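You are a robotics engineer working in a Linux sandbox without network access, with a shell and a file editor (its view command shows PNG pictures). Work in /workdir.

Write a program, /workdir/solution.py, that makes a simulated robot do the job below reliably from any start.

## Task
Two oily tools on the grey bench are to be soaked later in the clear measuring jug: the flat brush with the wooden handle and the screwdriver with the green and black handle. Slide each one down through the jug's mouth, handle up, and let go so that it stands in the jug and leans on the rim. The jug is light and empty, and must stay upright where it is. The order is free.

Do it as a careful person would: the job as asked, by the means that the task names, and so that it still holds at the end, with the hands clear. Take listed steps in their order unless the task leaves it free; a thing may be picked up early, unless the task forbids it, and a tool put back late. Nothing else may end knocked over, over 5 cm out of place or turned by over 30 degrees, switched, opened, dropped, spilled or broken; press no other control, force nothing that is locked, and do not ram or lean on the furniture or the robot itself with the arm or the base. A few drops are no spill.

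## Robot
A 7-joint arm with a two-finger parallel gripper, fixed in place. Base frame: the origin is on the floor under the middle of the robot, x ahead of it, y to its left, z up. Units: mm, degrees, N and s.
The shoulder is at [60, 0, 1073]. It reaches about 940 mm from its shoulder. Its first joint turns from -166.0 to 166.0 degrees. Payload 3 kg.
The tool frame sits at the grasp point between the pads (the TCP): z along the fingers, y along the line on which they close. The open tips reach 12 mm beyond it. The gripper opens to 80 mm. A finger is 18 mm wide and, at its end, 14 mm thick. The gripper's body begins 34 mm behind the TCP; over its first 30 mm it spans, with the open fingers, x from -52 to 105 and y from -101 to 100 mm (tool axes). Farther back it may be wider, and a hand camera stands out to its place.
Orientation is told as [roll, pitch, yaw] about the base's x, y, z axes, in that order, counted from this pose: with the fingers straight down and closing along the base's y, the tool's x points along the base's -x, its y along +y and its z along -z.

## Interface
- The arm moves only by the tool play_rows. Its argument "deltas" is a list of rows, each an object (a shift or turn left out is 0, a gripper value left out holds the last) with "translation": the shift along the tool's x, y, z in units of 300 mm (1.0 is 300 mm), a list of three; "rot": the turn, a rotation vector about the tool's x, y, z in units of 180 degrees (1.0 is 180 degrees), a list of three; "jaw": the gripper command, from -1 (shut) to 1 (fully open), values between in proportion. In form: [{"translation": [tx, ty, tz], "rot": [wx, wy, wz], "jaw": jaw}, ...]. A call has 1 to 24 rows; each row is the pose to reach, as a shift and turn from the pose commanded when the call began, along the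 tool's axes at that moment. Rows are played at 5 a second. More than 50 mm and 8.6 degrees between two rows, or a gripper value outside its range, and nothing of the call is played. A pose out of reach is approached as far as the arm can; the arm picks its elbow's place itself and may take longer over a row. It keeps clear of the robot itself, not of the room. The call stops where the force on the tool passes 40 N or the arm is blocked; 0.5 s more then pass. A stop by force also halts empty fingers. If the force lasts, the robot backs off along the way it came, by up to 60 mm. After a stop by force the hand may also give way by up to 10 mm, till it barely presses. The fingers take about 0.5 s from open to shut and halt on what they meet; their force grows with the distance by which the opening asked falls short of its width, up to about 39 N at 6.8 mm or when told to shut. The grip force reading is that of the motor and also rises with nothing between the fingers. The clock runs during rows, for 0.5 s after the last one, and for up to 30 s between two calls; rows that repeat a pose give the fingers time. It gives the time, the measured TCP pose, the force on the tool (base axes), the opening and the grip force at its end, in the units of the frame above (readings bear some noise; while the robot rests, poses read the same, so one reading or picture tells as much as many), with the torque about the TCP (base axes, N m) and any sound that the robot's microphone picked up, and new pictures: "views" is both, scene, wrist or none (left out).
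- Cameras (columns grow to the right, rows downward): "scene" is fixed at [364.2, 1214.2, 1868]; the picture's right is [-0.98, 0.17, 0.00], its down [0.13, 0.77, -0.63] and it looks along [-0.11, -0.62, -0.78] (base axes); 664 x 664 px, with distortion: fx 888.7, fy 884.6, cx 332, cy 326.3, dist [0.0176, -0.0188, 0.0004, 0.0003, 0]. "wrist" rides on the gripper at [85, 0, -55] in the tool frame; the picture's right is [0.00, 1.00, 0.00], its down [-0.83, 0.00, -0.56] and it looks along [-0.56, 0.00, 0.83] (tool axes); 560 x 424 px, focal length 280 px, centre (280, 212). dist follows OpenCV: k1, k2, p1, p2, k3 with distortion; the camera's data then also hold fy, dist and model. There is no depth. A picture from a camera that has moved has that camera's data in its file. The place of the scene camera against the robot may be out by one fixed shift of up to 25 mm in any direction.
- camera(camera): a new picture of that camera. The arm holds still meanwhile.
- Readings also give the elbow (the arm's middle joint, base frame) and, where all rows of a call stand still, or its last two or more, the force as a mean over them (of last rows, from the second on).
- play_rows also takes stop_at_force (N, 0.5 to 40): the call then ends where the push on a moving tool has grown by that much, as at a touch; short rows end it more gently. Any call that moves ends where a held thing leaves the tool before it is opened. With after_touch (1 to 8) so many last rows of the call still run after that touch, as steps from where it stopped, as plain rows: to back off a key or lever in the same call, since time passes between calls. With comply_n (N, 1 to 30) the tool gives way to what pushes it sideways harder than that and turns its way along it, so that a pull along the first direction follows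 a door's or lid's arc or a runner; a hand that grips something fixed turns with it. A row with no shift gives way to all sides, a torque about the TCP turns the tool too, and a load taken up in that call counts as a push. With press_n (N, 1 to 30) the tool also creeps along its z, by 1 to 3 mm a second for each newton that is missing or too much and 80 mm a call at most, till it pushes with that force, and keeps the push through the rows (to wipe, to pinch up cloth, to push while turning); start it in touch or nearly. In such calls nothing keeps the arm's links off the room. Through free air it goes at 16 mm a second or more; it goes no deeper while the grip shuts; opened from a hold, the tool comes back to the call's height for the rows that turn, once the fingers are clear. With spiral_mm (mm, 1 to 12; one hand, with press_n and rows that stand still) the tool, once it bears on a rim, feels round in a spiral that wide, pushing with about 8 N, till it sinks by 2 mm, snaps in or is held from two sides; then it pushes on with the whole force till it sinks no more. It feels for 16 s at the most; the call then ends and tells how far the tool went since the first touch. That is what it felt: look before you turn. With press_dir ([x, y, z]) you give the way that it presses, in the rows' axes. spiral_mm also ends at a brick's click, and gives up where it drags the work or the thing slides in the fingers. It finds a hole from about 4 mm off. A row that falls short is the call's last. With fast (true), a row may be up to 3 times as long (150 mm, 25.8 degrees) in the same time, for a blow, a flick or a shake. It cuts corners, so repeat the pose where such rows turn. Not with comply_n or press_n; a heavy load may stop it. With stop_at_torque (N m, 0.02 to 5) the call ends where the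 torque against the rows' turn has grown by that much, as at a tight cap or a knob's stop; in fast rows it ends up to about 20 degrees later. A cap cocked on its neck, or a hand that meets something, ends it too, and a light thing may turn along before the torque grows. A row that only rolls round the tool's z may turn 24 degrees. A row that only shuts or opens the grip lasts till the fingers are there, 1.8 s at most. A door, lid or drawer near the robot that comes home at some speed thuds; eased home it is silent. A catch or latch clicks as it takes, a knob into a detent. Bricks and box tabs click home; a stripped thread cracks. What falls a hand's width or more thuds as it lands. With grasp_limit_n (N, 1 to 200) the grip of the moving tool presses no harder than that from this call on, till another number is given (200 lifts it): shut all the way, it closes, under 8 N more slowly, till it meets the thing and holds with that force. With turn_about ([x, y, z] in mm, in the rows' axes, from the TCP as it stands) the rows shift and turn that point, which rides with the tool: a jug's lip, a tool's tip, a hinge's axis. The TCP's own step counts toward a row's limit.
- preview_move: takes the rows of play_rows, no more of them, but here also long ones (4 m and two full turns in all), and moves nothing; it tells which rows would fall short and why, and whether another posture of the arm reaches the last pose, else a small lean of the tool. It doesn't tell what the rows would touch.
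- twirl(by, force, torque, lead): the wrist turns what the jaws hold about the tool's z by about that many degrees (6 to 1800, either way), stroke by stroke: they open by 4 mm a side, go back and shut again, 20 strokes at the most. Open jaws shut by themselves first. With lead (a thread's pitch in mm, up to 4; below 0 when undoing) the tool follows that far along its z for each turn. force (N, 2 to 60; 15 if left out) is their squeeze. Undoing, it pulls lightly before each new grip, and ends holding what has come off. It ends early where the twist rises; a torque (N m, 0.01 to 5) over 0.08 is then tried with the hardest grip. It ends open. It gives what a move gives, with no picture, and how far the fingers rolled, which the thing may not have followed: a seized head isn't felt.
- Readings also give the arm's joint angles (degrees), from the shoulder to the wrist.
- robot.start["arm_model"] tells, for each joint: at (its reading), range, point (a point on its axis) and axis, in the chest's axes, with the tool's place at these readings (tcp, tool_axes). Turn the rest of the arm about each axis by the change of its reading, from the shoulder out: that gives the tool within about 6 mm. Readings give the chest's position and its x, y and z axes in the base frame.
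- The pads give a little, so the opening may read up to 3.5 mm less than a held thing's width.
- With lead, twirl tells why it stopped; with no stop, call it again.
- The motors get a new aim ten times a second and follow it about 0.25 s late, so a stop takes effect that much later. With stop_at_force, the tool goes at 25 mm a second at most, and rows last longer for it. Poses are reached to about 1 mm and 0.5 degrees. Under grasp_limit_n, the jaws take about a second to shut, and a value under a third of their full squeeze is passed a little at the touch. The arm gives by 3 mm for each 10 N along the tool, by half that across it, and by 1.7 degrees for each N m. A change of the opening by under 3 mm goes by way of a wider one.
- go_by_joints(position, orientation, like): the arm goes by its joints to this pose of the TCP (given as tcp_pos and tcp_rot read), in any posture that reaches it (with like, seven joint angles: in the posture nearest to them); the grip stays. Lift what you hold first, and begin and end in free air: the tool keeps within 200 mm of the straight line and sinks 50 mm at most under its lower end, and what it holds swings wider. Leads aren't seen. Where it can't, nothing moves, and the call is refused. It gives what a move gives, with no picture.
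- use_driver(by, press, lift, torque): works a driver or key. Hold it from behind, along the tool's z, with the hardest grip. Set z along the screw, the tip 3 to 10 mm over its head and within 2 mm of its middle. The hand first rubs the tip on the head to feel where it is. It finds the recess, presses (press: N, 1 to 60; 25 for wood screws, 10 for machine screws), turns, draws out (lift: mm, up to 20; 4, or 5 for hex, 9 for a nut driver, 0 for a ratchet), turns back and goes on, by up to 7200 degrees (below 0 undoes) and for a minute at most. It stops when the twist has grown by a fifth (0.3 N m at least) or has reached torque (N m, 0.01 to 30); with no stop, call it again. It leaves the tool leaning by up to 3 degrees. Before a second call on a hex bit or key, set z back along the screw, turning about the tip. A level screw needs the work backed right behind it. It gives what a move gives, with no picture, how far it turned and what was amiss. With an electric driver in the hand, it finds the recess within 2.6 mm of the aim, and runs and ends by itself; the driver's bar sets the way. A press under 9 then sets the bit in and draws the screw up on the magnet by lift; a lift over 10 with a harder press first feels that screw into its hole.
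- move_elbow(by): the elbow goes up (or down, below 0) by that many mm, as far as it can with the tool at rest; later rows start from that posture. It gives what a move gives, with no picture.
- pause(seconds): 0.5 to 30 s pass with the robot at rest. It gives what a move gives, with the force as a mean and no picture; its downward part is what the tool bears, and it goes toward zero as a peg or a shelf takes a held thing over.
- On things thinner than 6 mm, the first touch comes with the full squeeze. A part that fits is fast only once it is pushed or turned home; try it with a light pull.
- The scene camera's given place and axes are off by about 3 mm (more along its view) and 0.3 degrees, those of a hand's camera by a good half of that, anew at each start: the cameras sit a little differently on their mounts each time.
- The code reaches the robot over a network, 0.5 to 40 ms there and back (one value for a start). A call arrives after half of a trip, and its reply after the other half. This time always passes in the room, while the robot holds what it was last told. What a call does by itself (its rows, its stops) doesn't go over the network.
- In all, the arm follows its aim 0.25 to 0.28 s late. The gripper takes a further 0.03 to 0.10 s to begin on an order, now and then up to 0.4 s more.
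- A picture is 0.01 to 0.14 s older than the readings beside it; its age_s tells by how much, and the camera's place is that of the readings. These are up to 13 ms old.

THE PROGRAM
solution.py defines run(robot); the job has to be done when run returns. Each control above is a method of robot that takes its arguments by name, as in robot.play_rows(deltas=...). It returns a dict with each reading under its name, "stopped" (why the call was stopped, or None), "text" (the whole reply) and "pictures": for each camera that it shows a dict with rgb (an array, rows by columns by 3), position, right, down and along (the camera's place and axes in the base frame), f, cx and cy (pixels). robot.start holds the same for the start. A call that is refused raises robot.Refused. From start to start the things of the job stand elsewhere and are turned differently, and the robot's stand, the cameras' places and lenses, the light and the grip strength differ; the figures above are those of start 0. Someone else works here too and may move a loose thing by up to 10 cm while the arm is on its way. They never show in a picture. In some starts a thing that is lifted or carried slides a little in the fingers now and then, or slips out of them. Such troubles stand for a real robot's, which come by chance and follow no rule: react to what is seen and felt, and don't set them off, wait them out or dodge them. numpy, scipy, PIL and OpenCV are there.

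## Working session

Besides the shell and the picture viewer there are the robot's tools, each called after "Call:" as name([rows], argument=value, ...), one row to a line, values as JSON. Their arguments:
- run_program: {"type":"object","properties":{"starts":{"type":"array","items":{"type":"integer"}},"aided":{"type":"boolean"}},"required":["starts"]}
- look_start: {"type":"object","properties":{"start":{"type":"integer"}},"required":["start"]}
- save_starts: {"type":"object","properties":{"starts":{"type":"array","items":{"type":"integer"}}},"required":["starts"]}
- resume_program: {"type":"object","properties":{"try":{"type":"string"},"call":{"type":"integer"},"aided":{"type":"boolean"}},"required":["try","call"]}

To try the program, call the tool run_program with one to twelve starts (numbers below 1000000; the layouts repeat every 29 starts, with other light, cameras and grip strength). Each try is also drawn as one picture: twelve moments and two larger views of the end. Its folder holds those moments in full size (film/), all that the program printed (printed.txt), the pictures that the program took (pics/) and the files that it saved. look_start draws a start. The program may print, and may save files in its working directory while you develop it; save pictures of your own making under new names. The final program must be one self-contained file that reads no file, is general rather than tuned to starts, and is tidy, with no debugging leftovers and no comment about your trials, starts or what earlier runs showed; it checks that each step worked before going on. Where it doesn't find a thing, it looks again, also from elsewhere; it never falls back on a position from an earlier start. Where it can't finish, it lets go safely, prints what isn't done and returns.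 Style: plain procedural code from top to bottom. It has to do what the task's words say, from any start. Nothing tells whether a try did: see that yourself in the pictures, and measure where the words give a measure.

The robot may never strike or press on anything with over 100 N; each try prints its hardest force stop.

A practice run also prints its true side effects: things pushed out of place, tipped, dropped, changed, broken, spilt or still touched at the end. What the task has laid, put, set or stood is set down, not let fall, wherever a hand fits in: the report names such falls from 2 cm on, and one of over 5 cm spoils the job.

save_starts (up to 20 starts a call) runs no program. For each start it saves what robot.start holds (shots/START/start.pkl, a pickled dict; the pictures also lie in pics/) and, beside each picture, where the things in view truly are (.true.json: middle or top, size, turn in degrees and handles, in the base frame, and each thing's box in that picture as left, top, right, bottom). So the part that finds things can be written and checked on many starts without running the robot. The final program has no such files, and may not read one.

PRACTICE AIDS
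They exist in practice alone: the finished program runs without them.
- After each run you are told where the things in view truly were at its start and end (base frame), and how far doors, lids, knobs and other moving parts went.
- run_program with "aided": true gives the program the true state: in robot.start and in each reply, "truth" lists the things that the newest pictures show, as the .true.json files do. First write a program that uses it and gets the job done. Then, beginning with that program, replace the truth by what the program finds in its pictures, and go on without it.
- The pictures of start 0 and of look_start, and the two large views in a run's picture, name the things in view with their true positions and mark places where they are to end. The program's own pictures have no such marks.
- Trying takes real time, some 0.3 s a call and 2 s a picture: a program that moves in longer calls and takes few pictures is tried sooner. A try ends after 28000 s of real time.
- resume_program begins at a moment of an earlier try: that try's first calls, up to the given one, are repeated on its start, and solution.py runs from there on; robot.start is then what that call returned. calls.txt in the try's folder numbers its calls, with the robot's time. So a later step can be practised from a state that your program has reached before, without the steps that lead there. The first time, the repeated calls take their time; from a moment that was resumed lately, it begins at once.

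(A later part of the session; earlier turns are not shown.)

```bash
cd /workdir && wc -l src/*.py && cat src/00_head.py src/10_geom.py src/20_arm.py
```

```text
   52 src/00_head.py
  164 src/10_geom.py
   89 src/20_arm.py
  224 src/30_vision.py
  114 src/35_map.py
  138 src/40_move.py
  159 src/50_plan.py
  235 src/60_steps.py
 1175 total
"""Stand the screwdriver and the brush in the measuring jug, handle up.

Lengths are in mm, angles in degrees, poses are 4 x 4 matrices in the base frame.
A tool's own frame starts at the end of its handle, with x towards its tip and y along its width.
"""
import itertools

import cv2
import numpy as np
from scipy.optimize import minimize
from scipy.spatial import cKDTree
from scipy.spatial.transform import Rotation

X, Y, Z = np.eye(3)
FINGERS_DOWN = np.diag([-1.0, 1.0, -1.0, 1.0])
BENCH = 730.0
STAND_RADIUS = 270.0

# The jug, from its axis and the bench. Its handle points along its heading, its spout the other way.
JUG_HEIGHT, JUG_FLOOR = 145.0, 4.0
RIM_RADIUS, SPOUT_RADIUS, FOOT_RING_RADIUS = 59.3, 71.5, 41.0
INSIDE_AT_FLOOR, INSIDE_AT_RIM = 46.0, 57.0

# Sections of a tool: distance from the handle's end, half width, half thickness, and whether the
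# stretch that begins there has the tool's tell-tale colour.
SCREWDRIVER = {
    "name": "screwdriver", "colour": "green", "length": 204.0, "balance": 72.0, "lying": 14.2, "droop": 3.5,
    "hold_at": 26.0, "flat": False,
    "sections": np.array([
        (0, 8, 7.5, 1), (1.5, 12, 11.3, 1), (5, 15, 14, 1), (10, 16.5, 15.3, 1), (18, 16.8, 15.5, 0),
        (35, 16.6, 15.4, 0), (55, 16.3, 15.1, 0), (68, 14.8, 13.9, 0), (80.5, 12.3, 11.9, 1), (97, 13, 12.6, 1),
        (102, 12.3, 11.9, 1), (105, 9, 8.7, 1), (106, 3, 3, 0), (204, 3, 3, 0)]),
}
BRUSH = {
    "name": "brush", "colour": "wood", "length": 220.0, "balance": 120.0, "lying": 8.5, "droop": 0.0,
    "hold_at": 30.0, "flat": True,
    "sections": np.array([
        (0, 3, 2, 1), (3, 8, 4.5, 1), (8, 11.8, 6, 1), (16, 14.5, 7, 1), (30, 15.8, 7.5, 1),
        (45, 14.6, 7.3, 1), (60, 12.3, 6.8, 1), (78, 10.6, 6.5, 1), (90, 12.6, 6.8, 1),
        (100, 17, 7, 1), (112, 21.5, 7.5, 1), (129, 24.5, 7.5, 0), (167, 25.5, 8.5, 0),
        (220, 25.5, 7, 0)]),
}
TOOLS = (SCREWDRIVER, BRUSH)

HIGH_HOVER, LOW_HOVER = 120.0, 40.0    # heights over a grip
FINGER_PLAY = 18.0                     # how much wider than a tool the fingers open
RIM_GAP = 5.5                          # how far from the rim a tool is let go
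LAST_STRETCH = 12.0                    # the part of the way into the jug that is felt


class Trouble(Exception):
    """A step did not work out."""


# ---------------------------------------------------------------- geometry

def shift(offset):
    offset = np.asarray(offset, float)
    pose = np.tile(np.eye(4), offset.shape[:-1] + (1, 1))
    pose[..., :3, 3] = offset
    return pose


def turn(axis, angle):
    vector = np.asarray(axis, float) * np.asarray(angle, float)[..., None]
    pose = np.tile(np.eye(4), vector.shape[:-1] + (1, 1))
    pose[..., :3, :3] = Rotation.from_rotvec(vector, degrees=True).as_matrix()
    return pose


def place_of(pose):
    return pose[..., :3, 3]


def moved(pose, points):
    return np.asarray(points, float) @ np.swapaxes(pose[..., :3, :3], -1, -2) + pose[..., None, :3, 3]


def turn_between(start, end):
    """The rotation vector, in the axes of the first pose, that leads to the second."""
    relative = np.swapaxes(start[..., :3, :3], -1, -2) @ end[..., :3, :3]
    return Rotation.from_matrix(relative).as_rotvec(degrees=True)


def between(start, end, share):
    return shift(share * (place_of(end) - place_of(start))) @ start @ turn(turn_between(start, end), share)


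def direction(heading):
    heading = np.radians(heading)
    return np.stack([np.cos(heading), np.sin(heading), np.zeros_like(heading)], axis=-1)


def heading_of(vector):
    return np.degrees(np.arctan2(vector[..., 1], vector[..., 0]))


def length_of(vector):
    return np.linalg.norm(vector, axis=-1)


def combinations(*values):
    return np.array(list(itertools.product(*values)), float).T


def box_points(x, y, z, spacing=11.0):
    """Points on the surface of a box."""
    ticks = [np.linspace(low, high, int(np.ceil((high - low) / spacing)) + 1) for low, high in (x, y, z)]
    points = combinations(*ticks).T
    return points[((points == points.min(0)) | (points == points.max(0))).any(1)]


def finger_boxes(opening):
    half = opening / 2
    boxes = [((-9, 9), (half, half + 14), (-10, 12)), ((-11, 11), (half + 4, half + 26), (-36, -14))]
    return boxes + [(x, (-y[1], -y[0]), z) for x, y, z in boxes]


def finger_points(opening):
    return np.vstack([box_points(*box, spacing=8) for box in finger_boxes(opening)])


def palm_points():
    """The gripper's body, what is mounted on it, and the last link, in the tool frame."""
    ring = direction(np.arange(0, 360, 20.0))
    return np.vstack([
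        box_points((-24, 24), (-101, 101), (-60, -35), 13), box_points((-31, 31), (-104, 104), (-105, -62), 22),
        box_points((-52, -30), (-18, 18), (-86, -48)),
        moved(shift([96, 0, -70]) @ turn(Y, -34), box_points((-14, 14), (-15, 15), (-13, 13))),
        moved(shift([25, 0, -98]) @ turn(Y, -22), box_points((0, 66), (-6, 6), (-5, 5))),
        moved(turn(Z, -135), box_points((40, 88), (-28, 28), (-155, -108), 20)),
        *[ring * 48 - Z * back for back in (110, 140, 170, 200, 230)]])


def section_rings(sections, count=12, roundness=0.85):
    around = direction(np.arange(count) * 360.0 / count)
    rounded = np.sign(around) * np.abs(around) ** roundness
    return np.stack([np.repeat(sections[:, :1], count, 1), sections[:, 1:2] * rounded[:, 0],
                     sections[:, 2:3] * rounded[:, 1]], axis=-1)


def section_at(tool, along):
    sections = tool["sections"]
    return np.stack([np.interp(along, sections[:, 0], sections[:, k]) for k in range(3)], axis=-1)


def tool_points(tool, spacing=10.0, count=8):
    along = np.linspace(0, tool["length"], int(tool["length"] / spacing) + 1)
    return section_rings(section_at(tool, along), count, 0.2 if tool["flat"] else 1).reshape(-1, 3)


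def distance_to_tool(tool, pose, points):
    x, y, z = np.moveaxis(moved(np.linalg.inv(pose), points), -1, 0)
    _, half_width, half_thickness = np.moveaxis(section_at(tool, x), -1, 0)
    beside = np.hypot(np.maximum(np.abs(y) - half_width + half_thickness, 0), z) - half_thickness
    beyond = np.maximum(-x, x - tool["length"])
    return np.where(beyond > 0, np.hypot(beyond, np.maximum(beside, 0)), beside)


def lying_pose(tool, x, y, heading):
    """The pose of a tool that lies on the bench with its point of balance at x, y."""
    spot = np.stack(np.broadcast_arrays(x, y, BENCH + tool["lying"]), axis=-1)
    return shift(spot) @ turn(Z, heading) @ turn(Y, tool["droop"]) @ shift(-tool["balance"] * X)


def leaning_pose(tool, jug, heading, tip_at, tip_aside, spin, gap):
    """The pose of a tool that stands in the jug and leans towards a heading, a gap short of the rim."""
    outwards, depth = direction(heading), JUG_HEIGHT - JUG_FLOOR
    lean = np.zeros_like(heading)
    for _ in range(3):
        _, half_width, half_thickness = section_at(tool, tool["length"] - depth / np.cos(lean)).T
        girth = half_thickness + (half_width - half_thickness) * np.abs(np.sin(np.radians(spin)))
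        at_rim = np.sqrt((INSIDE_AT_RIM - gap) ** 2 - tip_aside ** 2) - girth / np.cos(lean)
        lean = np.arctan2(at_rim - tip_at, depth)
    tip = place_of(jug) + tip_at[:, None] * outwards + tip_aside[:, None] * direction(heading + 90)
    pose = shift(tip) @ turn(Z, heading + 180) @ turn(Y, 90 - np.degrees(lean)) @ turn(X, spin)
    lowest = moved(pose, section_rings(tool["sections"][-1:] * [0, 1, 1, 0])[0])[..., 2].min(1)
    return shift((BENCH + JUG_FLOOR - lowest)[:, None] * Z) @ pose @ shift(-tool["length"] * X)


def balance_point(tool, pose):
    return moved(pose, [tool["balance"] * X])[..., 0, :]


def tip_of(tool, pose):
    return moved(pose, [tool["length"] * X])[..., 0, :]


def gap_between(tool, first, second):
    """How far apart the ends of a tool are in two poses."""
    ends = [0 * X, tool["length"] * X]
    return length_of(moved(first, ends) - moved(second, ends)).max(-1)


def rim_radius(angle):
    """The rim's distance from the jug's axis at an angle from the jug's heading."""
    from_spout = np.abs(np.asarray(angle) % 360 - 180)
    return np.interp(from_spout, (0, 5, 10, 15, 22, 30, 40), (SPOUT_RADIUS, 70.7, 68.6, 65.9, 62.6, 60.3, RIM_RADIUS))


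def jug_outline():
    """The jug's rim and the top of its handle."""
    around = np.arange(0, 360, 3.0)
    rim = rim_radius(around)[:, None] * direction(around) + JUG_HEIGHT * Z
    return np.vstack([rim, combinations(np.arange(62, 103, 5), (-11, -4, 4, 11), [JUG_HEIGHT - 6]).T])


def room_in_jug(jug, points):
    """How far points are from the jug's wall on their way in; below 0 they would be in it or outside."""
    offset = points - place_of(jug)
    inside = np.interp(offset[..., 2], (JUG_FLOOR, JUG_HEIGHT), (INSIDE_AT_FLOOR, INSIDE_AT_RIM))
    gap, above = inside - length_of(offset[..., :2]), offset[..., 2] - JUG_HEIGHT
    return np.where(above > 0, np.hypot(np.maximum(gap, 0), above), gap)


PALM, JUG_OUTLINE = palm_points(), jug_outline()


# ---------------------------------------------------------------- the arm's model

def read_arm(start):
    model, chest = start["arm_model"], np.array(start["chest position"])
    axes = np.array(model["axis"]) / length_of(np.array(model["axis"]))[:, None]
    tool = shift(chest + model["tcp"])
    tool[:3, :3] = Rotation.from_matrix(np.array(model["tool_axes"]).T).as_matrix()
    low, high = np.array(model["range"]).T
    return {"at": np.array(model["at"]), "low": low, "high": high, "points": chest + model["point"],
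            "axes": axes, "cross": np.array([np.cross(np.eye(3), axis) for axis in axes]), "tool": tool}


def forward(arm, joints):
    """The TCP's poses and the joints' points and axes for rows of joint angles."""
    angles = np.radians(np.atleast_2d(joints) - arm["at"])[..., None, None]
    turns = np.eye(3) + np.sin(angles) * arm["cross"] + (1 - np.cos(angles)) * (arm["cross"] @ arm["cross"])
    rotation, offset = np.tile(np.eye(3), (len(angles), 1, 1)), np.zeros((len(angles), 3))
    points, axes = [], []
    for j in range(7):
        points.append(rotation @ arm["points"][j] + offset)
        axes.append(rotation @ arm["axes"][j])
        rotation = rotation @ turns[:, j]
        offset = points[j] - rotation @ arm["points"][j]
    pose = shift(offset)
    pose[:, :3, :3] = rotation
    return pose @ arm["tool"], np.stack(points, 1), np.stack(axes, 1)


def inverse(arm, goals, joints, steps=12, relax=0):
    """Joint angles for the goals, from the given ones on, and which goals they reach.

    In the first `relax` steps the posture also seeks an upright elbow and the joints' mid ranges.
    """
    joints = np.array(np.broadcast_to(joints, (len(goals), 7)), float)
    middle, half = (arm["high"] + arm["low"]) / 2, (arm["high"] - arm["low"]) / 2
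    for step in range(steps + 1):
        poses, points, axes = forward(arm, joints)
        twist = np.radians(poses[:, :3, :3] @ turn_between(poses, goals)[..., None])[..., 0]
        error = np.hstack([(place_of(goals) - place_of(poses)) / 300, twist])
        if step == steps:
            return joints, length_of(error) < 0.004
        columns = np.concatenate([np.cross(axes, place_of(poses)[:, None] - points) / 300, axes], axis=2)
        jacobian = np.swapaxes(columns, 1, 2)
        wish = np.zeros_like(joints)
        if step < relax:
            wish = -0.5 * ((joints - middle) / half) ** 7
            wish[:, 2] -= 0.002 * joints[:, 2]
        damping = (0.0005 + 0.05 * length_of(error) ** 2)[:, None, None] * np.eye(6)
        rest = error[..., None] - jacobian @ wish[..., None]
        change = np.degrees((columns @ np.linalg.solve(jacobian @ columns + damping, rest))[..., 0] + wish)
        change /= np.maximum(1, np.abs(change).max(1) / 30)[:, None]
        joints = np.clip(joints + change, arm["low"] + 1, arm["high"] - 1)


def ease_of(arm, joints):
    """Degrees to spare before a joint's limit, a stretched arm or a drooping elbow."""
    joints = np.atleast_2d(joints)
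    spare = np.minimum(joints - arm["low"], arm["high"] - joints).min(1)
    _, points, _ = forward(arm, joints)
    reach = points[:, 5] - points[:, 0]
    sideways = np.cross(Z, reach) / length_of(np.cross(Z, reach))[:, None]
    elbow = points[:, 3] - points[:, 0]
    upwards = np.cross(reach / length_of(reach)[:, None], sideways)
    swivel = np.degrees(np.arctan2(np.abs((elbow * sideways).sum(1)), (elbow * upwards).sum(1)))
    return np.minimum.reduce([spare, 1.5 * (joints[:, 3] - 28), 75 - swivel])


def postures_for(arm, goals):
    """An elbow-up posture for each goal and its ease, which is -1 where there is none."""
    wrist = place_of(goals) - 200 * goals[:, :3, 2] - arm["points"][0]
    joints = np.tile([0.0, 25, 0, 100, 0, 55, 0], (len(goals), 1))
    joints[:, 0] = heading_of(wrist)
    apart = np.swapaxes(forward(arm, joints)[0][:, :3, :3], 1, 2) @ goals[:, :3, :3]
    roll = np.degrees(np.arctan2(apart[:, 1, 0] - apart[:, 0, 1], apart[:, 0, 0] + apart[:, 1, 1]))
    middle = (arm["low"][6] + arm["high"][6]) / 2
    joints[:, 6] = np.clip((roll - middle + 180) % 360 - 180 + middle, arm["low"][6] + 9, arm["high"][6] - 9)
    joints, reached = inverse(arm, goals, joints, steps=26, relax=18)
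    return joints, np.where(reached, ease_of(arm, joints), -1)


def follow(arm, joints, starts, ends, parts=3):
    """The postures after straight moves, and the least ease on the way."""
    ease = np.full(len(ends), np.inf)
    for part in range(1, parts + 1):
        joints, reached = inverse(arm, between(starts, ends, part / parts), joints, steps=6)
        ease = np.minimum(ease, np.where(reached, ease_of(arm, joints), -1))
    return joints, ease
```

```bash
cd /workdir && cat src/30_vision.py src/35_map.py
```

```text
# ---------------------------------------------------------------- pictures

def project(view, points):
    """Pixel columns and rows of points; those behind the camera land far outside."""
    offset = np.asarray(points, float) - view["position"]
    depth = offset @ view["along"]
    x, y = (np.where(depth > 5, offset @ view[axis] / np.maximum(depth, 5), 2.5).clip(-2.5, 2.5)
            for axis in ("right", "down"))
    if "dist" in view:
        k1, k2, p1, p2, k3 = view["dist"]
        r2 = np.minimum(x * x + y * y, 1.0)
        gain = 1 + r2 * (k1 + r2 * (k2 + r2 * k3))
        x, y = (x * gain + 2 * p1 * x * y + p2 * (r2 + 2 * x * x),
                y * gain + 2 * p2 * x * y + p1 * (r2 + 2 * y * y))
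    return np.stack([view["cx"] + view["f"] * x, view["cy"] + view.get("fy", view["f"]) * y], axis=-1) - 0.5


def sample(view, layer, points):
    pixels = project(view, points).astype(np.float32)
    return cv2.remap(view[layer], pixels[..., 0], pixels[..., 1], cv2.INTER_LINEAR)


def level_grid(middle, reach, cell, height):
    ticks = np.arange(-round(reach / cell), round(reach / cell) + 1) * cell
    return np.stack(np.broadcast_arrays(middle[0] + ticks[None], middle[1] + ticks[:, None], height), axis=-1)


def paint_hull(image, pixels, value):
    hull = cv2.convexHull(np.round(pixels * 16).astype(np.int32))
    cv2.fillConvexPoly(image, hull, value, cv2.LINE_8, 4)


def prepare(picture, hand=None, opening=None):
    """A picture with its layers: brightness, the two tell-tale colours, and where no finger is in the way."""
    view = dict(picture)
    rgb = picture["rgb"].astype(np.float32)
    view["grey"] = np.log(rgb.mean(2) + 20)
    smooth = cv2.GaussianBlur(rgb, (0, 0), 0.6) + 10
    smooth /= np.median((smooth / smooth[..., 1:2]).reshape(-1, 3), axis=0)
    red, green, blue = np.moveaxis(smooth, 2, 0)
    view["green"] = np.clip((np.log(green / np.maximum(red, blue)) - 0.07) / 0.16, 0, 1)
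    warmth = np.minimum(1.3 * np.log(red / green), np.log(green / blue))
    view["wood"] = (np.clip((warmth - 0.05) / 0.08, 0, 1) * np.clip((red - blue - 14) / 8, 0, 1)
                    * (red < 1.5 * green) * (green < 1.8 * blue)).astype(np.float32)
    view["open"] = np.ones(rgb.shape[:2], np.float32)
    if hand is not None:
        for x, y, z in finger_boxes(opening):
            corners = combinations(*[(low - 4, high + 4) for low, high in (x, y, z)]).T
            paint_hull(view["open"], project(view, moved(hand, corners)), 0)
    return view


# ---------------------------------------------------------------- finding the tools

def draw_tool(view, tool, pose, corner, shape, zoom):
    """Where a tool in this pose shows its colour, in an enlarged window of a picture."""
    sections = tool["sections"]
    rings = moved(pose, section_rings(sections).reshape(-1, 3)).reshape(len(sections), -1, 3)
    pixels = (project(view, rings) - corner + 0.5) * zoom - 0.5
    distance = length_of((rings[1:] + rings[:-1]).mean(1) / 2 - view["position"])
    image = np.zeros((shape[0] * zoom, shape[1] * zoom), np.uint8)
    for k in np.argsort(-distance):
        paint_hull(image, pixels[k:k + 2].reshape(-1, 2), 255 * int(sections[k, 3]))
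    return cv2.resize(image, shape[::-1], interpolation=cv2.INTER_AREA).astype(np.float32) / 255


def windows_on(views, tool, pose, margin):
    """The parts of the pictures around a tool's handle."""
    sections = tool["sections"]
    handle = sections[:np.flatnonzero(sections[:, 3])[-1] + 2] + [0, margin, margin, 0]
    handle[[0, -1], 0] += [-margin, margin]
    outline = moved(pose, section_rings(handle).reshape(-1, 3))
    windows = []
    for view in views:
        near = np.zeros_like(view["open"])
        paint_hull(near, project(view, outline), 1)
        left, top, width, height = cv2.boundingRect(near.astype(np.uint8))
        if width * height > 30:
            part = np.s_[top:top + height, left:left + width]
            seen = view[tool["colour"]][part]
            weight = near[part] * np.maximum(view["open"][part], seen > 0.5)
            zoom = int(np.clip(260 / np.sqrt(width * height), 1, 4))
            windows.append((view, np.array([left, top]), seen, weight, zoom))
    return windows


def match_of(windows, tool, pose):
    """How well a tool in this pose covers the pixels of its colour, from 0 to 1."""
    shares = []
    for view, corner, seen, weight, zoom in windows:
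        drawn = draw_tool(view, tool, pose, corner, seen.shape, zoom)
        shares.append((np.minimum(drawn, seen) * weight).sum() / ((np.maximum(drawn, seen) * weight).sum() + 5))
    return float(np.mean(shares)) if shares else 0.0


def fit_tool(views, tool, pose_of, values, steps):
    """Vary the values that give a tool's pose till it matches the pictures; gives them and the match."""
    values, steps = np.array(values, float), np.array(steps, float)
    for scale, margin in ((1.0, 26), (0.35, 12)):
        windows = windows_on(views, tool, pose_of(*values), margin)
        simplex = np.vstack([values, values + np.diag(steps * scale)])
        result = minimize(lambda trial: -match_of(windows, tool, pose_of(*trial)), values, method="Nelder-Mead",
                          options={"initial_simplex": simplex, "xatol": 0.15, "fatol": 0.002,
                                   "maxfev": 45 * len(values)})
        values = result.x
    return values, -result.fun


def fit_lying(views, tool, pose):
    start = [*balance_point(tool, pose)[:2], heading_of(pose[:3, 0])]
    values, match = fit_tool(views, tool, lambda *trial: lying_pose(tool, *trial), start, (7, 7, 7))
    return lying_pose(tool, *values), match


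def fit_held(view, tool, hand, held):
    """The pose of a tool between the pads, in the hand's frame, starting from the last one known."""
    def pose_of(slid, sunk, swung, aside=0.0, askew=0.0):
        return shift([slid, aside, sunk]) @ turn(Y, swung) @ turn(Z, askew) @ held

    trials = combinations((-16, -8, 0, 8, 16), (-6, 0, 6), range(-60, 61, 6)).T
    windows = [(view, np.zeros(2), view[tool["colour"]], np.maximum(view["open"], view[tool["colour"]] > 0.5), 1)]
    start = (0, 0, 0)
    if match_of(windows_on([view], tool, hand @ held, 26), tool, hand @ held) < 0.6:
        start = max(trials, key=lambda trial: match_of(windows, tool, hand @ pose_of(*trial)))
    values, match = fit_tool([view], tool, lambda *trial: hand @ pose_of(*trial), (*start, 0, 0), (4, 4, 4, 2, 2))
    return pose_of(*values[:3]), match


def fit_standing(views, tool, pose):
    def pose_of(x, y, z, nod, sway, spin=0.0):
        return shift([x, y, z]) @ pose @ turn(Y, nod) @ turn(Z, sway) @ turn(X, spin)

    steps = (6, 6, 4, 5, 5, 15)[:5 + tool["flat"]]
    values, match = fit_tool(views, tool, pose_of, np.zeros(len(steps)), steps)
    return pose_of(*values), match


def find_standing(views, tool, jug):
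    """The best match for a tool that leans in the jug."""
    heading, tip_at = combinations(range(0, 360, 10), (-38, -19, 0))
    poses = leaning_pose(tool, jug, heading, tip_at, 0 * tip_at, 0 * tip_at, 0.0)
    matches = [match_of(windows_on(views[:2], tool, pose, 12), tool, pose) for pose in poses]
    return fit_standing(views, tool, poses[np.argmax(matches)])


def find_lying(views, tool, middle, reach):
    """The best match for a tool that lies on the bench within reach of a point."""
    cell = 4.0
    grid = level_grid(middle, reach + 130, cell, BENCH + tool["lying"])
    seen = sum(sample(view, tool["colour"], grid) for view in views)
    seen /= np.maximum(1, sum(sample(view, "open", grid) for view in views))
    stencil = level_grid((0, 0), 140, cell, 0.0)
    sections = tool["sections"]
    scores = []
    for heading in range(0, 360, 10):
        along, across = stencil @ direction(heading) + tool["balance"], np.abs(stencil @ direction(heading + 90))
        painted = sections[np.clip(np.searchsorted(sections[:, 0], along) - 1, 0, None), 3] > 0
        inside = (painted & (along > 0) & (across < section_at(tool, along)[..., 1])).astype(np.float32)
        around = cv2.dilate(inside, np.ones((11, 11))) - cv2.dilate(inside, np.ones((3, 3)))
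        scores.append(cv2.filter2D(seen, -1, (inside - 0.6 * around) / inside.sum(), borderType=cv2.BORDER_CONSTANT))
    scores = np.array(scores) * (length_of(grid[..., :2] - np.array(middle[:2])) < reach)
    fits = [(None, 0.0)]
    for _ in range(3):
        k, row, column = np.unravel_index(scores.argmax(), scores.shape)
        if scores[k, row, column] < max(0.2, fits[-1][1] - 0.3):
            break
        pose = lying_pose(tool, *grid[row, column, :2], 10.0 * k)
        handle_end = sections[np.flatnonzero(sections[:, 3])[-1] + 1, 0]
        for start in (pose, pose @ shift(handle_end * X) @ turn(Z, 180)):
            fits.append(fit_lying(views, tool, start))
        fits.sort(key=lambda fit: fit[1])
        scores[:, length_of(grid - grid[row, column]) < 90] = 0
    return fits[-1]


# ---------------------------------------------------------------- finding the jug

def line_layers(view, middle, reach, cell, height):
    """Thin lines on a level plane: how much brighter they are across (mean, cosine and sine part)."""
    grid = level_grid(middle, reach, cell, height)
    pixel = length_of(np.append(middle[:2], height) - view["position"]) / view["f"]
    blur = max(0.8 * pixel, 0.9) / cell
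    image = cv2.GaussianBlur(sample(view, "grey", grid), (0, 0), blur)
    valid = cv2.erode((sample(view, "open", grid) > 0.99).astype(np.float32), np.ones((9, 9)))
    xx, yy, xy = (-cv2.Sobel(image, -1, *order) * blur ** 2 / 4 for order in ((2, 0), (0, 2), (1, 1)))
    slope = np.hypot(cv2.Sobel(image, -1, 1, 0), cv2.Sobel(image, -1, 0, 1)) * blur / 8
    gain = valid / (np.sqrt(xx ** 2 + yy ** 2 + 2 * xy ** 2) + 0.5 * slope + 0.006)
    return np.stack([(xx + yy) / 2, (xx - yy) / 2, xy]) * gain


def outline_score(layers, outline, cell):
    """For each cell as the centre: how well a closed outline lies on bright lines."""
    tangent = np.roll(outline, -1, 0) - np.roll(outline, 1, 0)
    across = np.radians(2 * heading_of(tangent) + 180)
    half = int(np.abs(outline).max() / cell) + 2
    columns, rows = np.round(outline[:, :2] / cell + half).astype(int).T
    score = 0
    for layer, weight in zip(layers, (np.ones_like(across), np.cos(across), np.sin(across))):
        kernel = np.zeros((2 * half + 1, 2 * half + 1), np.float32)
        np.add.at(kernel, (rows, columns), weight / len(outline))
        score = score + cv2.filter2D(layer.astype(np.float32), -1, kernel, borderType=cv2.BORDER_CONSTANT)
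    return score


def find_jug(views, middle, reach, cell):
    """The jug by its dark foot ring and its bright rim: its pose and how clearly it shows."""
    around = np.arange(0, 360, 1.0)
    foot, rim = (sum(line_layers(view, middle, reach + 85, cell, BENCH + height) for view in views) / len(views)
                 for height in (2, JUG_HEIGHT - 1))
    on_foot = outline_score(-foot, FOOT_RING_RADIUS * direction(around), cell)
    on_rim = outline_score(rim, RIM_RADIUS * direction(around), cell)
    slack = np.ones((2 * int(2.5 / cell) + 1,) * 2)
    score = np.sqrt(np.maximum(cv2.dilate(on_foot, slack) + on_foot, 0.02) * np.maximum(on_rim, 0.01) / 2)
    grid = level_grid(middle, reach + 85, cell, BENCH)
    score *= length_of(grid[..., :2] - np.array(middle[:2])) < reach
    row, column = np.unravel_index(score.argmax(), score.shape)
    half = int(80 / cell)
    window = rim[:, row - half:row + half + 1, column - half:column + half + 1]
    headings = np.arange(0, 360, 5.0)
    spouts = [outline_score(window, rim_radius(around - heading)[:, None] * direction(around), cell)[
        half - 1:half + 2, half - 1:half + 2].max() for heading in headings]
    return shift(grid[row, column]) @ turn(Z, headings[np.argmax(spouts)]), float(score[row, column])


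# ---------------------------------------------------------------- the lie of the bench

def surface_points(views):
    """Points in space at which the first picture's fine detail shows in the other pictures too."""
    first = views[0]
    rows, columns = np.indices(first["grey"].shape)
    rays = (first["along"] + ((columns + 0.5 - first["cx"]) / first["f"])[..., None] * first["right"]
            + ((rows + 0.5 - first["cy"]) / first["f"])[..., None] * first["down"])
    corners = rays[[130, 130, 290, 290], [170, 390, 390, 170]]
    details = [np.dstack([cv2.GaussianBlur(view["grey"], (0, 0), 0.8) - cv2.GaussianBlur(view["grey"], (0, 0), 2.5),
                          view["open"]]) for view in views]
    own = details[0][..., 0]
    heights = BENCH + np.arange(-24.0, 180, 3)
    misfits = []
    for height in heights:
        square = first["position"] + corners * (height - first["position"][2]) / corners[:, 2:]
        apart, strength, count = 0, 0, 0
        for view, detail in zip(views[1:], details[1:]):
            warp = cv2.getPerspectiveTransform(*(project(v, square).astype(np.float32) for v in (view, first)))
            other, valid = cv2.split(cv2.warpPerspective(detail, warp, own.shape[::-1]))
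            apart, strength = apart + valid * (own - other) ** 2, strength + valid * (own ** 2 + other ** 2)
            count = count + valid
        misfit = (cv2.blur(apart, (7, 7)) + 2e-5) / (cv2.blur(strength, (7, 7)) + 2e-5)
        misfits.append(np.where(count > 1.9, misfit, 1))
    misfits = np.array(misfits)
    best, least = misfits.argmin(0), misfits.min(0)
    rival = np.where(np.abs(np.arange(len(heights))[:, None, None] - best) > 5, misfits, 1).min(0)
    sure = ((least < 0.3) & (rival > 1.6 * least + 0.15) & (best > 1) & (best < len(heights) - 2)
            & (first["open"] > 0) & (rays[..., 2] < -0.45 * length_of(rays)))
    return first["position"] + rays[sure] * (heights[best[sure]] - first["position"][2])[:, None] / rays[sure][:, 2:]


def highest_per_cell(points, cell=5.0):
    points = points[np.argsort(-points[:, 2])]
    return points[np.unique(np.round(points[:, :2] / cell) @ [1, 4096], return_index=True)[1]]


def without_specks(points):
    points = highest_per_cell(points)
    return points[cKDTree(points).query(points, k=[8])[0][:, 0] < 12]


def add_to_map(job, views, middle):
    """Note what stands on the bench, and where the bench is, as far as two pictures agree on it."""
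    clouds = [surface_points(views[k:] + views[:k]) for k in range(len(views))]
    agreed = []
    for k, cloud in enumerate(clouds):
        others = cKDTree(np.vstack(clouds[:k] + clouds[k + 1:]))
        agreed.append(cloud[others.query(cloud, k=[12], distance_upper_bound=5)[0][:, 0] < 5])
    points = without_specks(np.vstack(agreed))
    points = points[(length_of(points[:, :2] - middle[:2]) < 420) & (length_of(points[:, :2]) > STAND_RADIUS)]
    older = job["clutter"][length_of(job["clutter"][:, :2] - middle[:2]) > 150]
    job["clutter"] = np.vstack([older, points[points[:, 2] > BENCH + 13]])
    job["bench"] = np.vstack([job["bench"], points[np.abs(points[:, 2] - BENCH) < 7]])


def unmap_known_things(job):
    """Take the tools and the jug out of the map, since they are known by their poses."""
    points = job["clutter"]
    keep = np.ones(len(points), bool)
    for tool in TOOLS:
        if tool["name"] in job["lying"]:
            level = points * [1, 1, 0] + (BENCH + tool["lying"]) * Z
            keep &= distance_to_tool(tool, job["lying"][tool["name"]], level) > 16
        if tool["name"] in job["standing"]:
            keep &= distance_to_tool(tool, job["standing"][tool["name"]], points) > 20
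    if job["jug"] is not None:
        keep &= length_of(points[:, :2] - place_of(job["jug"])[:2]) > RIM_RADIUS + 12
        keep &= cKDTree(moved(job["jug"], JUG_OUTLINE)[:, :2]).query(points[:, :2])[0] > 12
    job["clutter"] = points[keep]


def obstacles(job, but=None):
    """Everything known to stand around, but for one tool, as a search tree of points down to the bench."""
    tops = [without_specks(job["clutter"]), job["arm"]["points"][0] + 110 * direction(np.arange(0, 360, 6.0))]
    if job["jug"] is not None:
        tops.append(moved(job["jug"], JUG_OUTLINE))
    for tool in TOOLS:
        for poses in (job["lying"], job["standing"]):
            if tool is not but and tool["name"] in poses:
                tops.append(moved(poses[tool["name"]], tool_points(tool, 4, 24)))
    columns = (highest_per_cell(np.vstack(tops))[:, None] - np.arange(0, 350, 6.0)[:, None] * Z).reshape(-1, 3)
    return cKDTree(columns[columns[:, 2] > BENCH])


def room_for(tree, poses, points, most=30.0):
    """For each pose, the least distance from the points that ride on it to an obstacle."""
    return np.minimum(tree.query(moved(poses, points), distance_upper_bound=most)[0].min(-1), most)


def hand_room(tree, hands, opening, most=30.0):
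    """For each pose of the hand, the room to spare around its fingers and its body."""
    above_bench = moved(hands, PALM)[..., 2].min(-1) - BENCH
    palm = np.minimum(room_for(tree, hands, PALM, most + 7), above_bench) - 7
    return np.minimum(palm, room_for(tree, hands, finger_points(opening), most + 3) - 3)


def arm_room(tree, arm, joints, most=30.0):
    """For each posture, the room to spare around the forearm and the wrist."""
    _, points, axes = forward(arm, joints)
    elbow, wrist, bulge = points[:, 3], points[:, 5], 45 * axes[:, 5]
    middles = [wrist + share * (elbow - wrist) for share in np.linspace(0.2, 1, 9)]
    middles += [wrist + share * (elbow - wrist) + side * bulge for share in (0, 0.15, 0.3) for side in (-1, 1)]
    middles = np.stack(middles + [points[:, 6]], axis=1)
    distance = np.minimum(tree.query(middles, distance_upper_bound=most + 75)[0], middles[..., 2] - BENCH)
    return np.minimum(distance.min(1) - 75, most)


def inside_bench(job, points):
    """How far points lie inside the part of the bench that has been seen."""
    ways = direction(np.arange(0, 360, 10.0))
    return (np.percentile(job["bench"] @ ways.T, 99.5, axis=0) - points @ ways.T).min(-1)
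```

```bash
cd /workdir && cat src/40_move.py src/50_plan.py
```

```text
# ---------------------------------------------------------------- moving

def note(job, reply):
    """Keep the readings of a reply, and notice if the held tool has gone."""
    roll, pitch, yaw = reply["tcp_rot"]
    job["hand"] = shift(reply["tcp_pos"]) @ turn(Z, yaw) @ turn(Y, pitch) @ turn(X, roll) @ FINGERS_DOWN
    job["joints"], job["opening"] = np.array(reply["joint angles"]), reply["width"]
    tool = job["holding"]
    if tool and (job["opening"] < 3 or "left" in (reply["stopped"] or "")):
        job["holding"], job["last seen"][tool["name"]] = None, balance_point(tool, job["hand"] @ job["held"])
        raise Trouble(f"the {tool['name']} slipped out of the fingers")
    return reply


def set_jaws(job, opening):
    note(job, job["robot"].play_rows(deltas=[{"jaw": float(np.clip(opening / 40 - 1, -1, 1))}] * 3))


def rows_to(job, goal, stride):
    offset, twist = place_of(np.linalg.inv(job["hand"]) @ goal), turn_between(job["hand"], goal)
    count = int(np.clip(np.ceil(max(length_of(offset) / stride, length_of(twist) / 5)), 1, 22))
    return [{"translation": (offset * share / 300).tolist(), "rot": (twist * share / 180).tolist()}
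            for share in np.minimum(np.arange(1, count + 3) / count, 1)]


def in_reach(job, goal):
    return "would fall short" not in job["robot"].preview_move(deltas=rows_to(job, goal, 25))


def slide(job, goal, stride=25.0, touch=None):
    """Move in a straight line, with touch until the push has grown by that much; tells whether it arrived."""
    guard = {"stop_at_force": touch} if touch else {}
    reply = note(job, job["robot"].play_rows(deltas=rows_to(job, goal, stride), **guard))
    return not reply["stopped"] and length_of(place_of(goal) - place_of(job["hand"])) < 4


def slide_to(job, goal, stride=25.0, touch=None):
    if not slide(job, goal, stride, touch):
        raise Trouble("the hand did not get to where it should")


def rise(job, height, stride=25.0):
    slide(job, shift(height * Z) @ job["hand"], stride)


def hop(job, joints, splits=2):
    goal = forward(job["arm"], joints)[0][0]
    angles = Rotation.from_matrix((goal @ FINGERS_DOWN)[:3, :3]).as_euler("xyz", degrees=True)
    try:
        reply = job["robot"].go_by_joints(position=place_of(goal).tolist(), orientation=angles.tolist(),
                                          like=joints.tolist())
    except job["robot"].Refused:
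        if not splits:
            raise Trouble("the arm found no way to its goal") from None
        hop(job, (job["joints"] + joints) / 2, splits - 1)
        hop(job, joints, splits - 1)
        return
    if note(job, reply)["stopped"]:
        raise Trouble("the arm was stopped on its way")


def room_on_way(job, tree, postures):
    """The least room of the arm, the hand and its load, also above a safe height over the bench."""
    hands = forward(job["arm"], postures)[0]
    points = np.vstack([PALM, finger_points(job["opening"])])
    if job["holding"]:
        points = np.vstack([points, moved(job["held"], tool_points(job["holding"]))])
    return min(moved(hands, points)[..., 2].min() - BENCH - 50, room_for(tree, hands, points, 60).min(),
               arm_room(tree, job["arm"], postures, 60).min() + 20)


def travel(job, joints):
    """Go to a posture by way of the joints, first up and last down as far as the things on the way ask for."""
    arm, tree = job["arm"], obstacles(job)
    goal = forward(arm, joints)[0][0]
    heights = np.arange(0, 300, 40.0)
    starts, ends = (inverse(arm, shift(heights[:, None] * Z) @ pose, posture)[0]
                    for pose, posture in ((job["hand"], job["joints"]), (goal, joints)))
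    for up, down in sorted(itertools.product(range(len(heights)), repeat=2), key=lambda pair: sum(pair) + max(pair)):
        span = np.abs(ends[down] - starts[up]).max()
        if room_on_way(job, tree, np.linspace(starts[up], ends[down], int(span / 5) + 3)) > 40:
            break
    else:
        raise Trouble("there is no clear way for the arm")
    if up:
        slide(job, forward(arm, starts[up])[0][0])
    for posture in np.linspace(starts[up], ends[down], int(span / 100) + 2)[1:]:
        hop(job, posture)
    if down:
        slide_to(job, goal)


# ---------------------------------------------------------------- looking

def wrist_view(job):
    return prepare(job["robot"].camera(camera="wrist")["pictures"]["wrist"], job["hand"], job["opening"])


def without_load(job, view):
    """The view with the held tool blanked out."""
    rings = section_rings(job["holding"]["sections"] + [0, 4, 4, 0])
    for k in range(len(rings) - 1):
        paint_hull(view["open"], project(view, moved(job["hand"] @ job["held"], rings[k:k + 2].reshape(-1, 3))), 0)
    return view


def survey(job, spot):
    """Pictures of a spot on the bench from above; those taken with an empty hand also go into the map."""
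    arm, target, tool = job["arm"], np.append(spot[:2], BENCH), job["holding"]
    outwards = direction(heading_of(target - arm["points"][0]))
    sideways = np.cross(Z, outwards)
    steps = [55 * sideways - 35 * outwards, -85 * outwards, -55 * sideways - 35 * outwards]
    lean, spin, aside = combinations((-12, 0, 12, 24, 36, 48), range(0, 360, 30), (-125, 125) if tool else (0,))
    eyes = shift(target) @ turn(-sideways, lean) @ turn(Z, spin) @ shift(410 * Z + aside[:, None] * X) @ turn(X, 170)
    hands = eyes @ np.linalg.inv(job["eye"])
    joints, ease = postures_for(arm, hands)
    for step in steps:
        ease = np.minimum(ease, follow(arm, joints, hands, shift(step) @ hands, 1)[1])
    cost = 2 * np.abs(lean) + 0.3 * length_of(joints - job["joints"]) - 2 * np.minimum(ease, 25)
    cost[(ease < 4) | (hand_room(obstacles(job), hands, 80, 60) < 50)] = np.inf
    if np.isinf(cost.min()):
        raise Trouble("the hand camera cannot be brought over that spot")
    if tool:
        cost -= np.minimum(inside_bench(job, balance_point(tool, hands @ job["held"])), 120) / 2
    elif job["opening"] < 75:
        set_jaws(job, 80)
    best = cost.argmin()
    travel(job, joints[best])
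    first, views = job["hand"], []
    for step in [0 * Z] + ([steps[1] * 0.6] if tool else steps):
        slide(job, shift(step) @ first)
        views.append(without_load(job, wrist_view(job)) if tool else wrist_view(job))
    if not tool:
        add_to_map(job, views, target)
        unmap_known_things(job)
    return views


# ---------------------------------------------------------------- planning

def width_at(tool, along):
    """The widest part of a tool between pads that are centred at this distance from the handle's end."""
    return 2 * np.max([section_at(tool, along + step)[..., 1] for step in (-10, 0, 10)], axis=0)


def grip_poses(tool, along, side, tilt, roll):
    """Poses of the hand in a lying tool's frame, with the open finger tips just above the bench.

    With side 0 the camera is towards the tool's tip. Tilt leans the hand over the handle's end.
    """
    turned = turn(X, roll) @ turn(Y, -tilt) @ turn(Z, side) @ turn(X, 180)
    reach = (width_at(tool, along) + FINGER_PLAY) / 2 + 14
    depth = np.abs(turned[:, 2, 0]) * 9 + np.abs(turned[:, 2, 1]) * reach - turned[:, 2, 2] * 12
    pose = lying_pose(tool, 0, 0, 0)
    on_axis = moved(pose, along[:, None] * X)
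    height = np.maximum(0, BENCH + depth + 1.5 - on_axis[:, 2])[:, None]
    return np.linalg.inv(pose) @ shift(on_axis + height * (Z - np.tan(np.radians(roll))[:, None] * Y)) @ turned


def placements(job, tool):
    """Ways of sliding a tool into the jug: its last pose, the offset from which it comes, and the merit."""
    jug = job["jug"]
    others = [moved(job["standing"][other["name"]], tool_points(other, 6, 8))
              for other in TOOLS if other["name"] in job["standing"]]
    heading, spin, tip_at, aside, inwards = combinations(
        range(0, 360, 15), (0, 25, 155, 180, 205, 335) if tool["flat"] else range(0, 360, 36),
        range(-36, 13 if tool["flat"] else -8, 6), (-14, -7, 0, 7, 14) if others else (0,), (0, 10, 20))
    poses = leaning_pose(tool, jug, heading, tip_at, aside, spin, RIM_GAP)
    upwards = -poses[:, :3, 0]
    ways = upwards * (JUG_HEIGHT / upwards[:, 2:]) - inwards[:, None] * direction(heading)
    points = tool_points(tool)
    head = points[:, 0] > tool["length"] - 110
    room = np.full(len(poses), 7.0)
    for share in (None, 0, 0.15, 0.3, 0.45, 0.6, 0.75, 0.9, 1.1, 1.3):
        k = np.flatnonzero(room > 1.5)
        on_way = poses[k] if share is None else shift(LAST_STRETCH * upwards[k] + share * ways[k]) @ poses[k]
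        gaps = room_in_jug(jug, moved(on_way, points))
        room[k] = np.minimum.reduce([room[k], gaps[:, head].min(1), np.where(gaps.min(1) > 0, 7, 0)]
                                    + [distance_to_tool(tool, on_way, other).min(1) for other in others])
    at_spout = rim_radius(heading - heading_of(jug[:3, 0])) - RIM_RADIUS
    twist = np.abs(np.sin(np.radians(spin))) * tool["flat"]
    merit = (room + 0.25 * np.degrees(np.arccos(upwards[:, 2])) - 0.08 * np.abs(aside) - 0.01 * inwards
             - 0.15 * at_spout - 2 * twist)
    order = [k for k in np.argsort(-merit) if room[k] > 1.5]
    counts, chosen = {}, []
    for k in order:
        tips = counts.setdefault((heading[k], spin[k]), set())
        if len(tips) < 2 and tip_at[k] not in tips:
            tips.add(tip_at[k])
            chosen.append(k)
    return poses[chosen], ways[chosen], merit[chosen]


def plan_insertion(job, tree, tool, held, options, sloth=0.0):
    """The best of the placements for a tool that is held so, or None; sloth is the cost of a degree of travel."""
    arm, (poses, ways, merit) = job["arm"], options
    if not len(poses):
        return None
    last = poses @ np.linalg.inv(held)
    near = shift(-LAST_STRETCH * poses[:, :3, 0]) @ last
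    above, away = shift(1.4 * ways) @ near, last @ shift(-50 * Z)
    joints, ease = postures_for(arm, last)
    k = np.flatnonzero(ease > 5)
    opening = width_at(tool, tool["hold_at"]) + FINGER_PLAY
    room = np.minimum(hand_room(tree, last[k], opening, 12), arm_room(tree, arm, joints[k])) if len(k) else ease[k]
    k, room = k[room > 0], room[room > 0]
    if not len(k):
        return None
    for hands in (near, shift(0.25 * ways) @ near, between(last, away, 0.5), away):
        room = np.minimum(room, hand_room(tree, hands[k], opening, 12))
    start, ease_above = follow(arm, joints[k], last[k], above[k])
    ease = np.minimum.reduce([ease[k], ease_above, follow(arm, joints[k], last[k], away[k], 1)[1]])
    score = merit[k] + 0.7 * np.minimum(room, 10) + 0.3 * np.minimum(ease, 22) - 10 * last[k, 2, 2]
    score[(room < 0) | (ease < 5)] = -np.inf
    best = np.argmax(score - sloth * length_of(start - job["joints"]))
    if np.isinf(score[best]):
        return None
    return {"pose": poses[k[best]], "way": ways[k[best]], "joints": start[best], "score": score[best],
            "room": room[best], "ease": ease[best], "merit": merit[k[best]]}


def useful_grips(job, tool):
    """The grips at the handle's end from which a tool can go into the jug, and their merits."""
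    tree, options = obstacles(job, but=tool), placements(job, tool)
    side, tilt = np.array([(0, 40), (0, 30), (0, 20), (0, 10), (0, 0), (180, 10), (180, 0)], float).T
    grips, merits = [], []
    for k, grip in enumerate(grip_poses(tool, tool["hold_at"] + 0 * tilt, side, tilt, 0 * tilt)):
        plan = plan_insertion(job, tree, tool, np.linalg.inv(grip), options)
        if plan:
            grips += [grip, shift(-6 * X) @ grip]
            merits += [plan["score"] - side[k] / 45 - extra for extra in (0, 2)]
    if not grips:
        raise Trouble(f"there is no way to slide the {tool['name']} into the jug")
    return np.array(grips), np.array(merits)


def rate_grips(job, tree, hands, opening, least_ease=6.0):
    """How well the hand can come straight down to these poses, and the postures above them."""
    arm = job["arm"]
    score, above = np.full(len(hands), -np.inf), np.zeros((len(hands), 7))
    joints, ease = postures_for(arm, hands)
    k = np.flatnonzero(ease > least_ease)
    if len(k):
        room = np.minimum(hand_room(tree, hands[k], opening, 12), arm_room(tree, arm, joints[k]))
        above[k], ease_above = follow(arm, joints[k], hands[k], shift(HIGH_HOVER * Z) @ hands[k], 2)
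        ease = np.minimum(ease[k], ease_above)
        score[k] = np.where((room > 0) & (ease > least_ease), 0.7 * room + 0.3 * np.minimum(ease, 22), -np.inf)
    return score, above


def better_places(job, tree, tool, grips, merits):
    """Poses to which a lying tool could be drawn over the bench, the most promising first."""
    pose = job["lying"][tool["name"]]
    distance, heading, swing = combinations((45, 85, 130), range(0, 360, 30), range(-90, 91, 30))
    middles = balance_point(tool, pose) + distance[:, None] * direction(heading)
    goals = lying_pose(tool, middles[:, 0], middles[:, 1], heading_of(pose[:3, 0]) + swing)
    points = tool_points(tool)
    room = np.array([room_for(tree, between(pose, goals, share), points) for share in (0, 0.2, 0.4, 0.6, 0.8, 1)])
    support = inside_bench(job, moved(goals, [(tool["balance"] + step) * X for step in (-45, 45)])).min(1)
    k = np.flatnonzero((room.min(0) > min(8, room[0, 0] - 1)) & (support > 20))
    from_robot = length_of(place_of(goals[k])[:, :2] - job["arm"]["points"][0, :2])
    promise = room[-1, k] / 10 - np.abs(from_robot - 550) / 20 - 20
    for best in np.argsort(-merits)[:4] if len(k) else []:
        opening = width_at(tool, tool["hold_at"]) + FINGER_PLAY + 8
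        promise = np.maximum(promise, merits[best] + rate_grips(job, tree, goals[k] @ grips[best], opening)[0])
    promise -= distance[k] / 40 + np.abs(swing[k]) / 40
    order = np.argsort(-promise)[:40]
    return goals[k[order]], promise[order]


def plan_drag(job, tool, grips, merits):
    """A grip anywhere on a lying tool, and a place to draw it to where its handle's end can be gripped."""
    arm, tree, pose = job["arm"], obstacles(job, but=tool), job["lying"][tool["name"]]
    goals, promise = better_places(job, tree, tool, grips, merits)
    best = {"score": -np.inf}
    for along in np.arange(14, tool["length"] - 12, 14.0) if len(goals) else []:
        opening = width_at(tool, along) + FINGER_PLAY
        thick = section_at(tool, along)[2] > 11
        side, tilt, roll = combinations((0, 180), range(-45, 46, 15), (-20, -12, 0, 12, 20) if thick else (0,))
        holds = grip_poses(tool, along + 0 * tilt, side, tilt, roll)
        score, above = rate_grips(job, tree, pose @ holds, opening, 2)
        score -= np.abs(roll) / 8 + np.abs(tilt) / 30 + abs(along - tool["balance"]) / 40
        score -= (width_at(tool, along) - 2 * section_at(tool, along + np.array([-10, 10]))[:, 1].min()) / 4
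        score -= 3 * (opening < 30)
        k = score.argmax()
        if score[k] + promise[0] > best["score"]:
            hand = pose @ holds[k]
            joints = inverse(arm, hand[None], above[k])[0]
            fine = follow(arm, joints, hand, goals @ holds[k], 4)[1] > 1
            for share in (0.25, 0.5, 0.75, 1):
                fine &= hand_room(tree, between(hand, goals @ holds[k], share), opening, 3) > 0
            if fine.any() and score[k] + promise[fine.argmax()] > best["score"]:
                best = {"score": score[k] + promise[fine.argmax()], "grip": holds[k], "joints": above[k],
                        "goal": goals[fine.argmax()]}
    return best if "grip" in best else None
```

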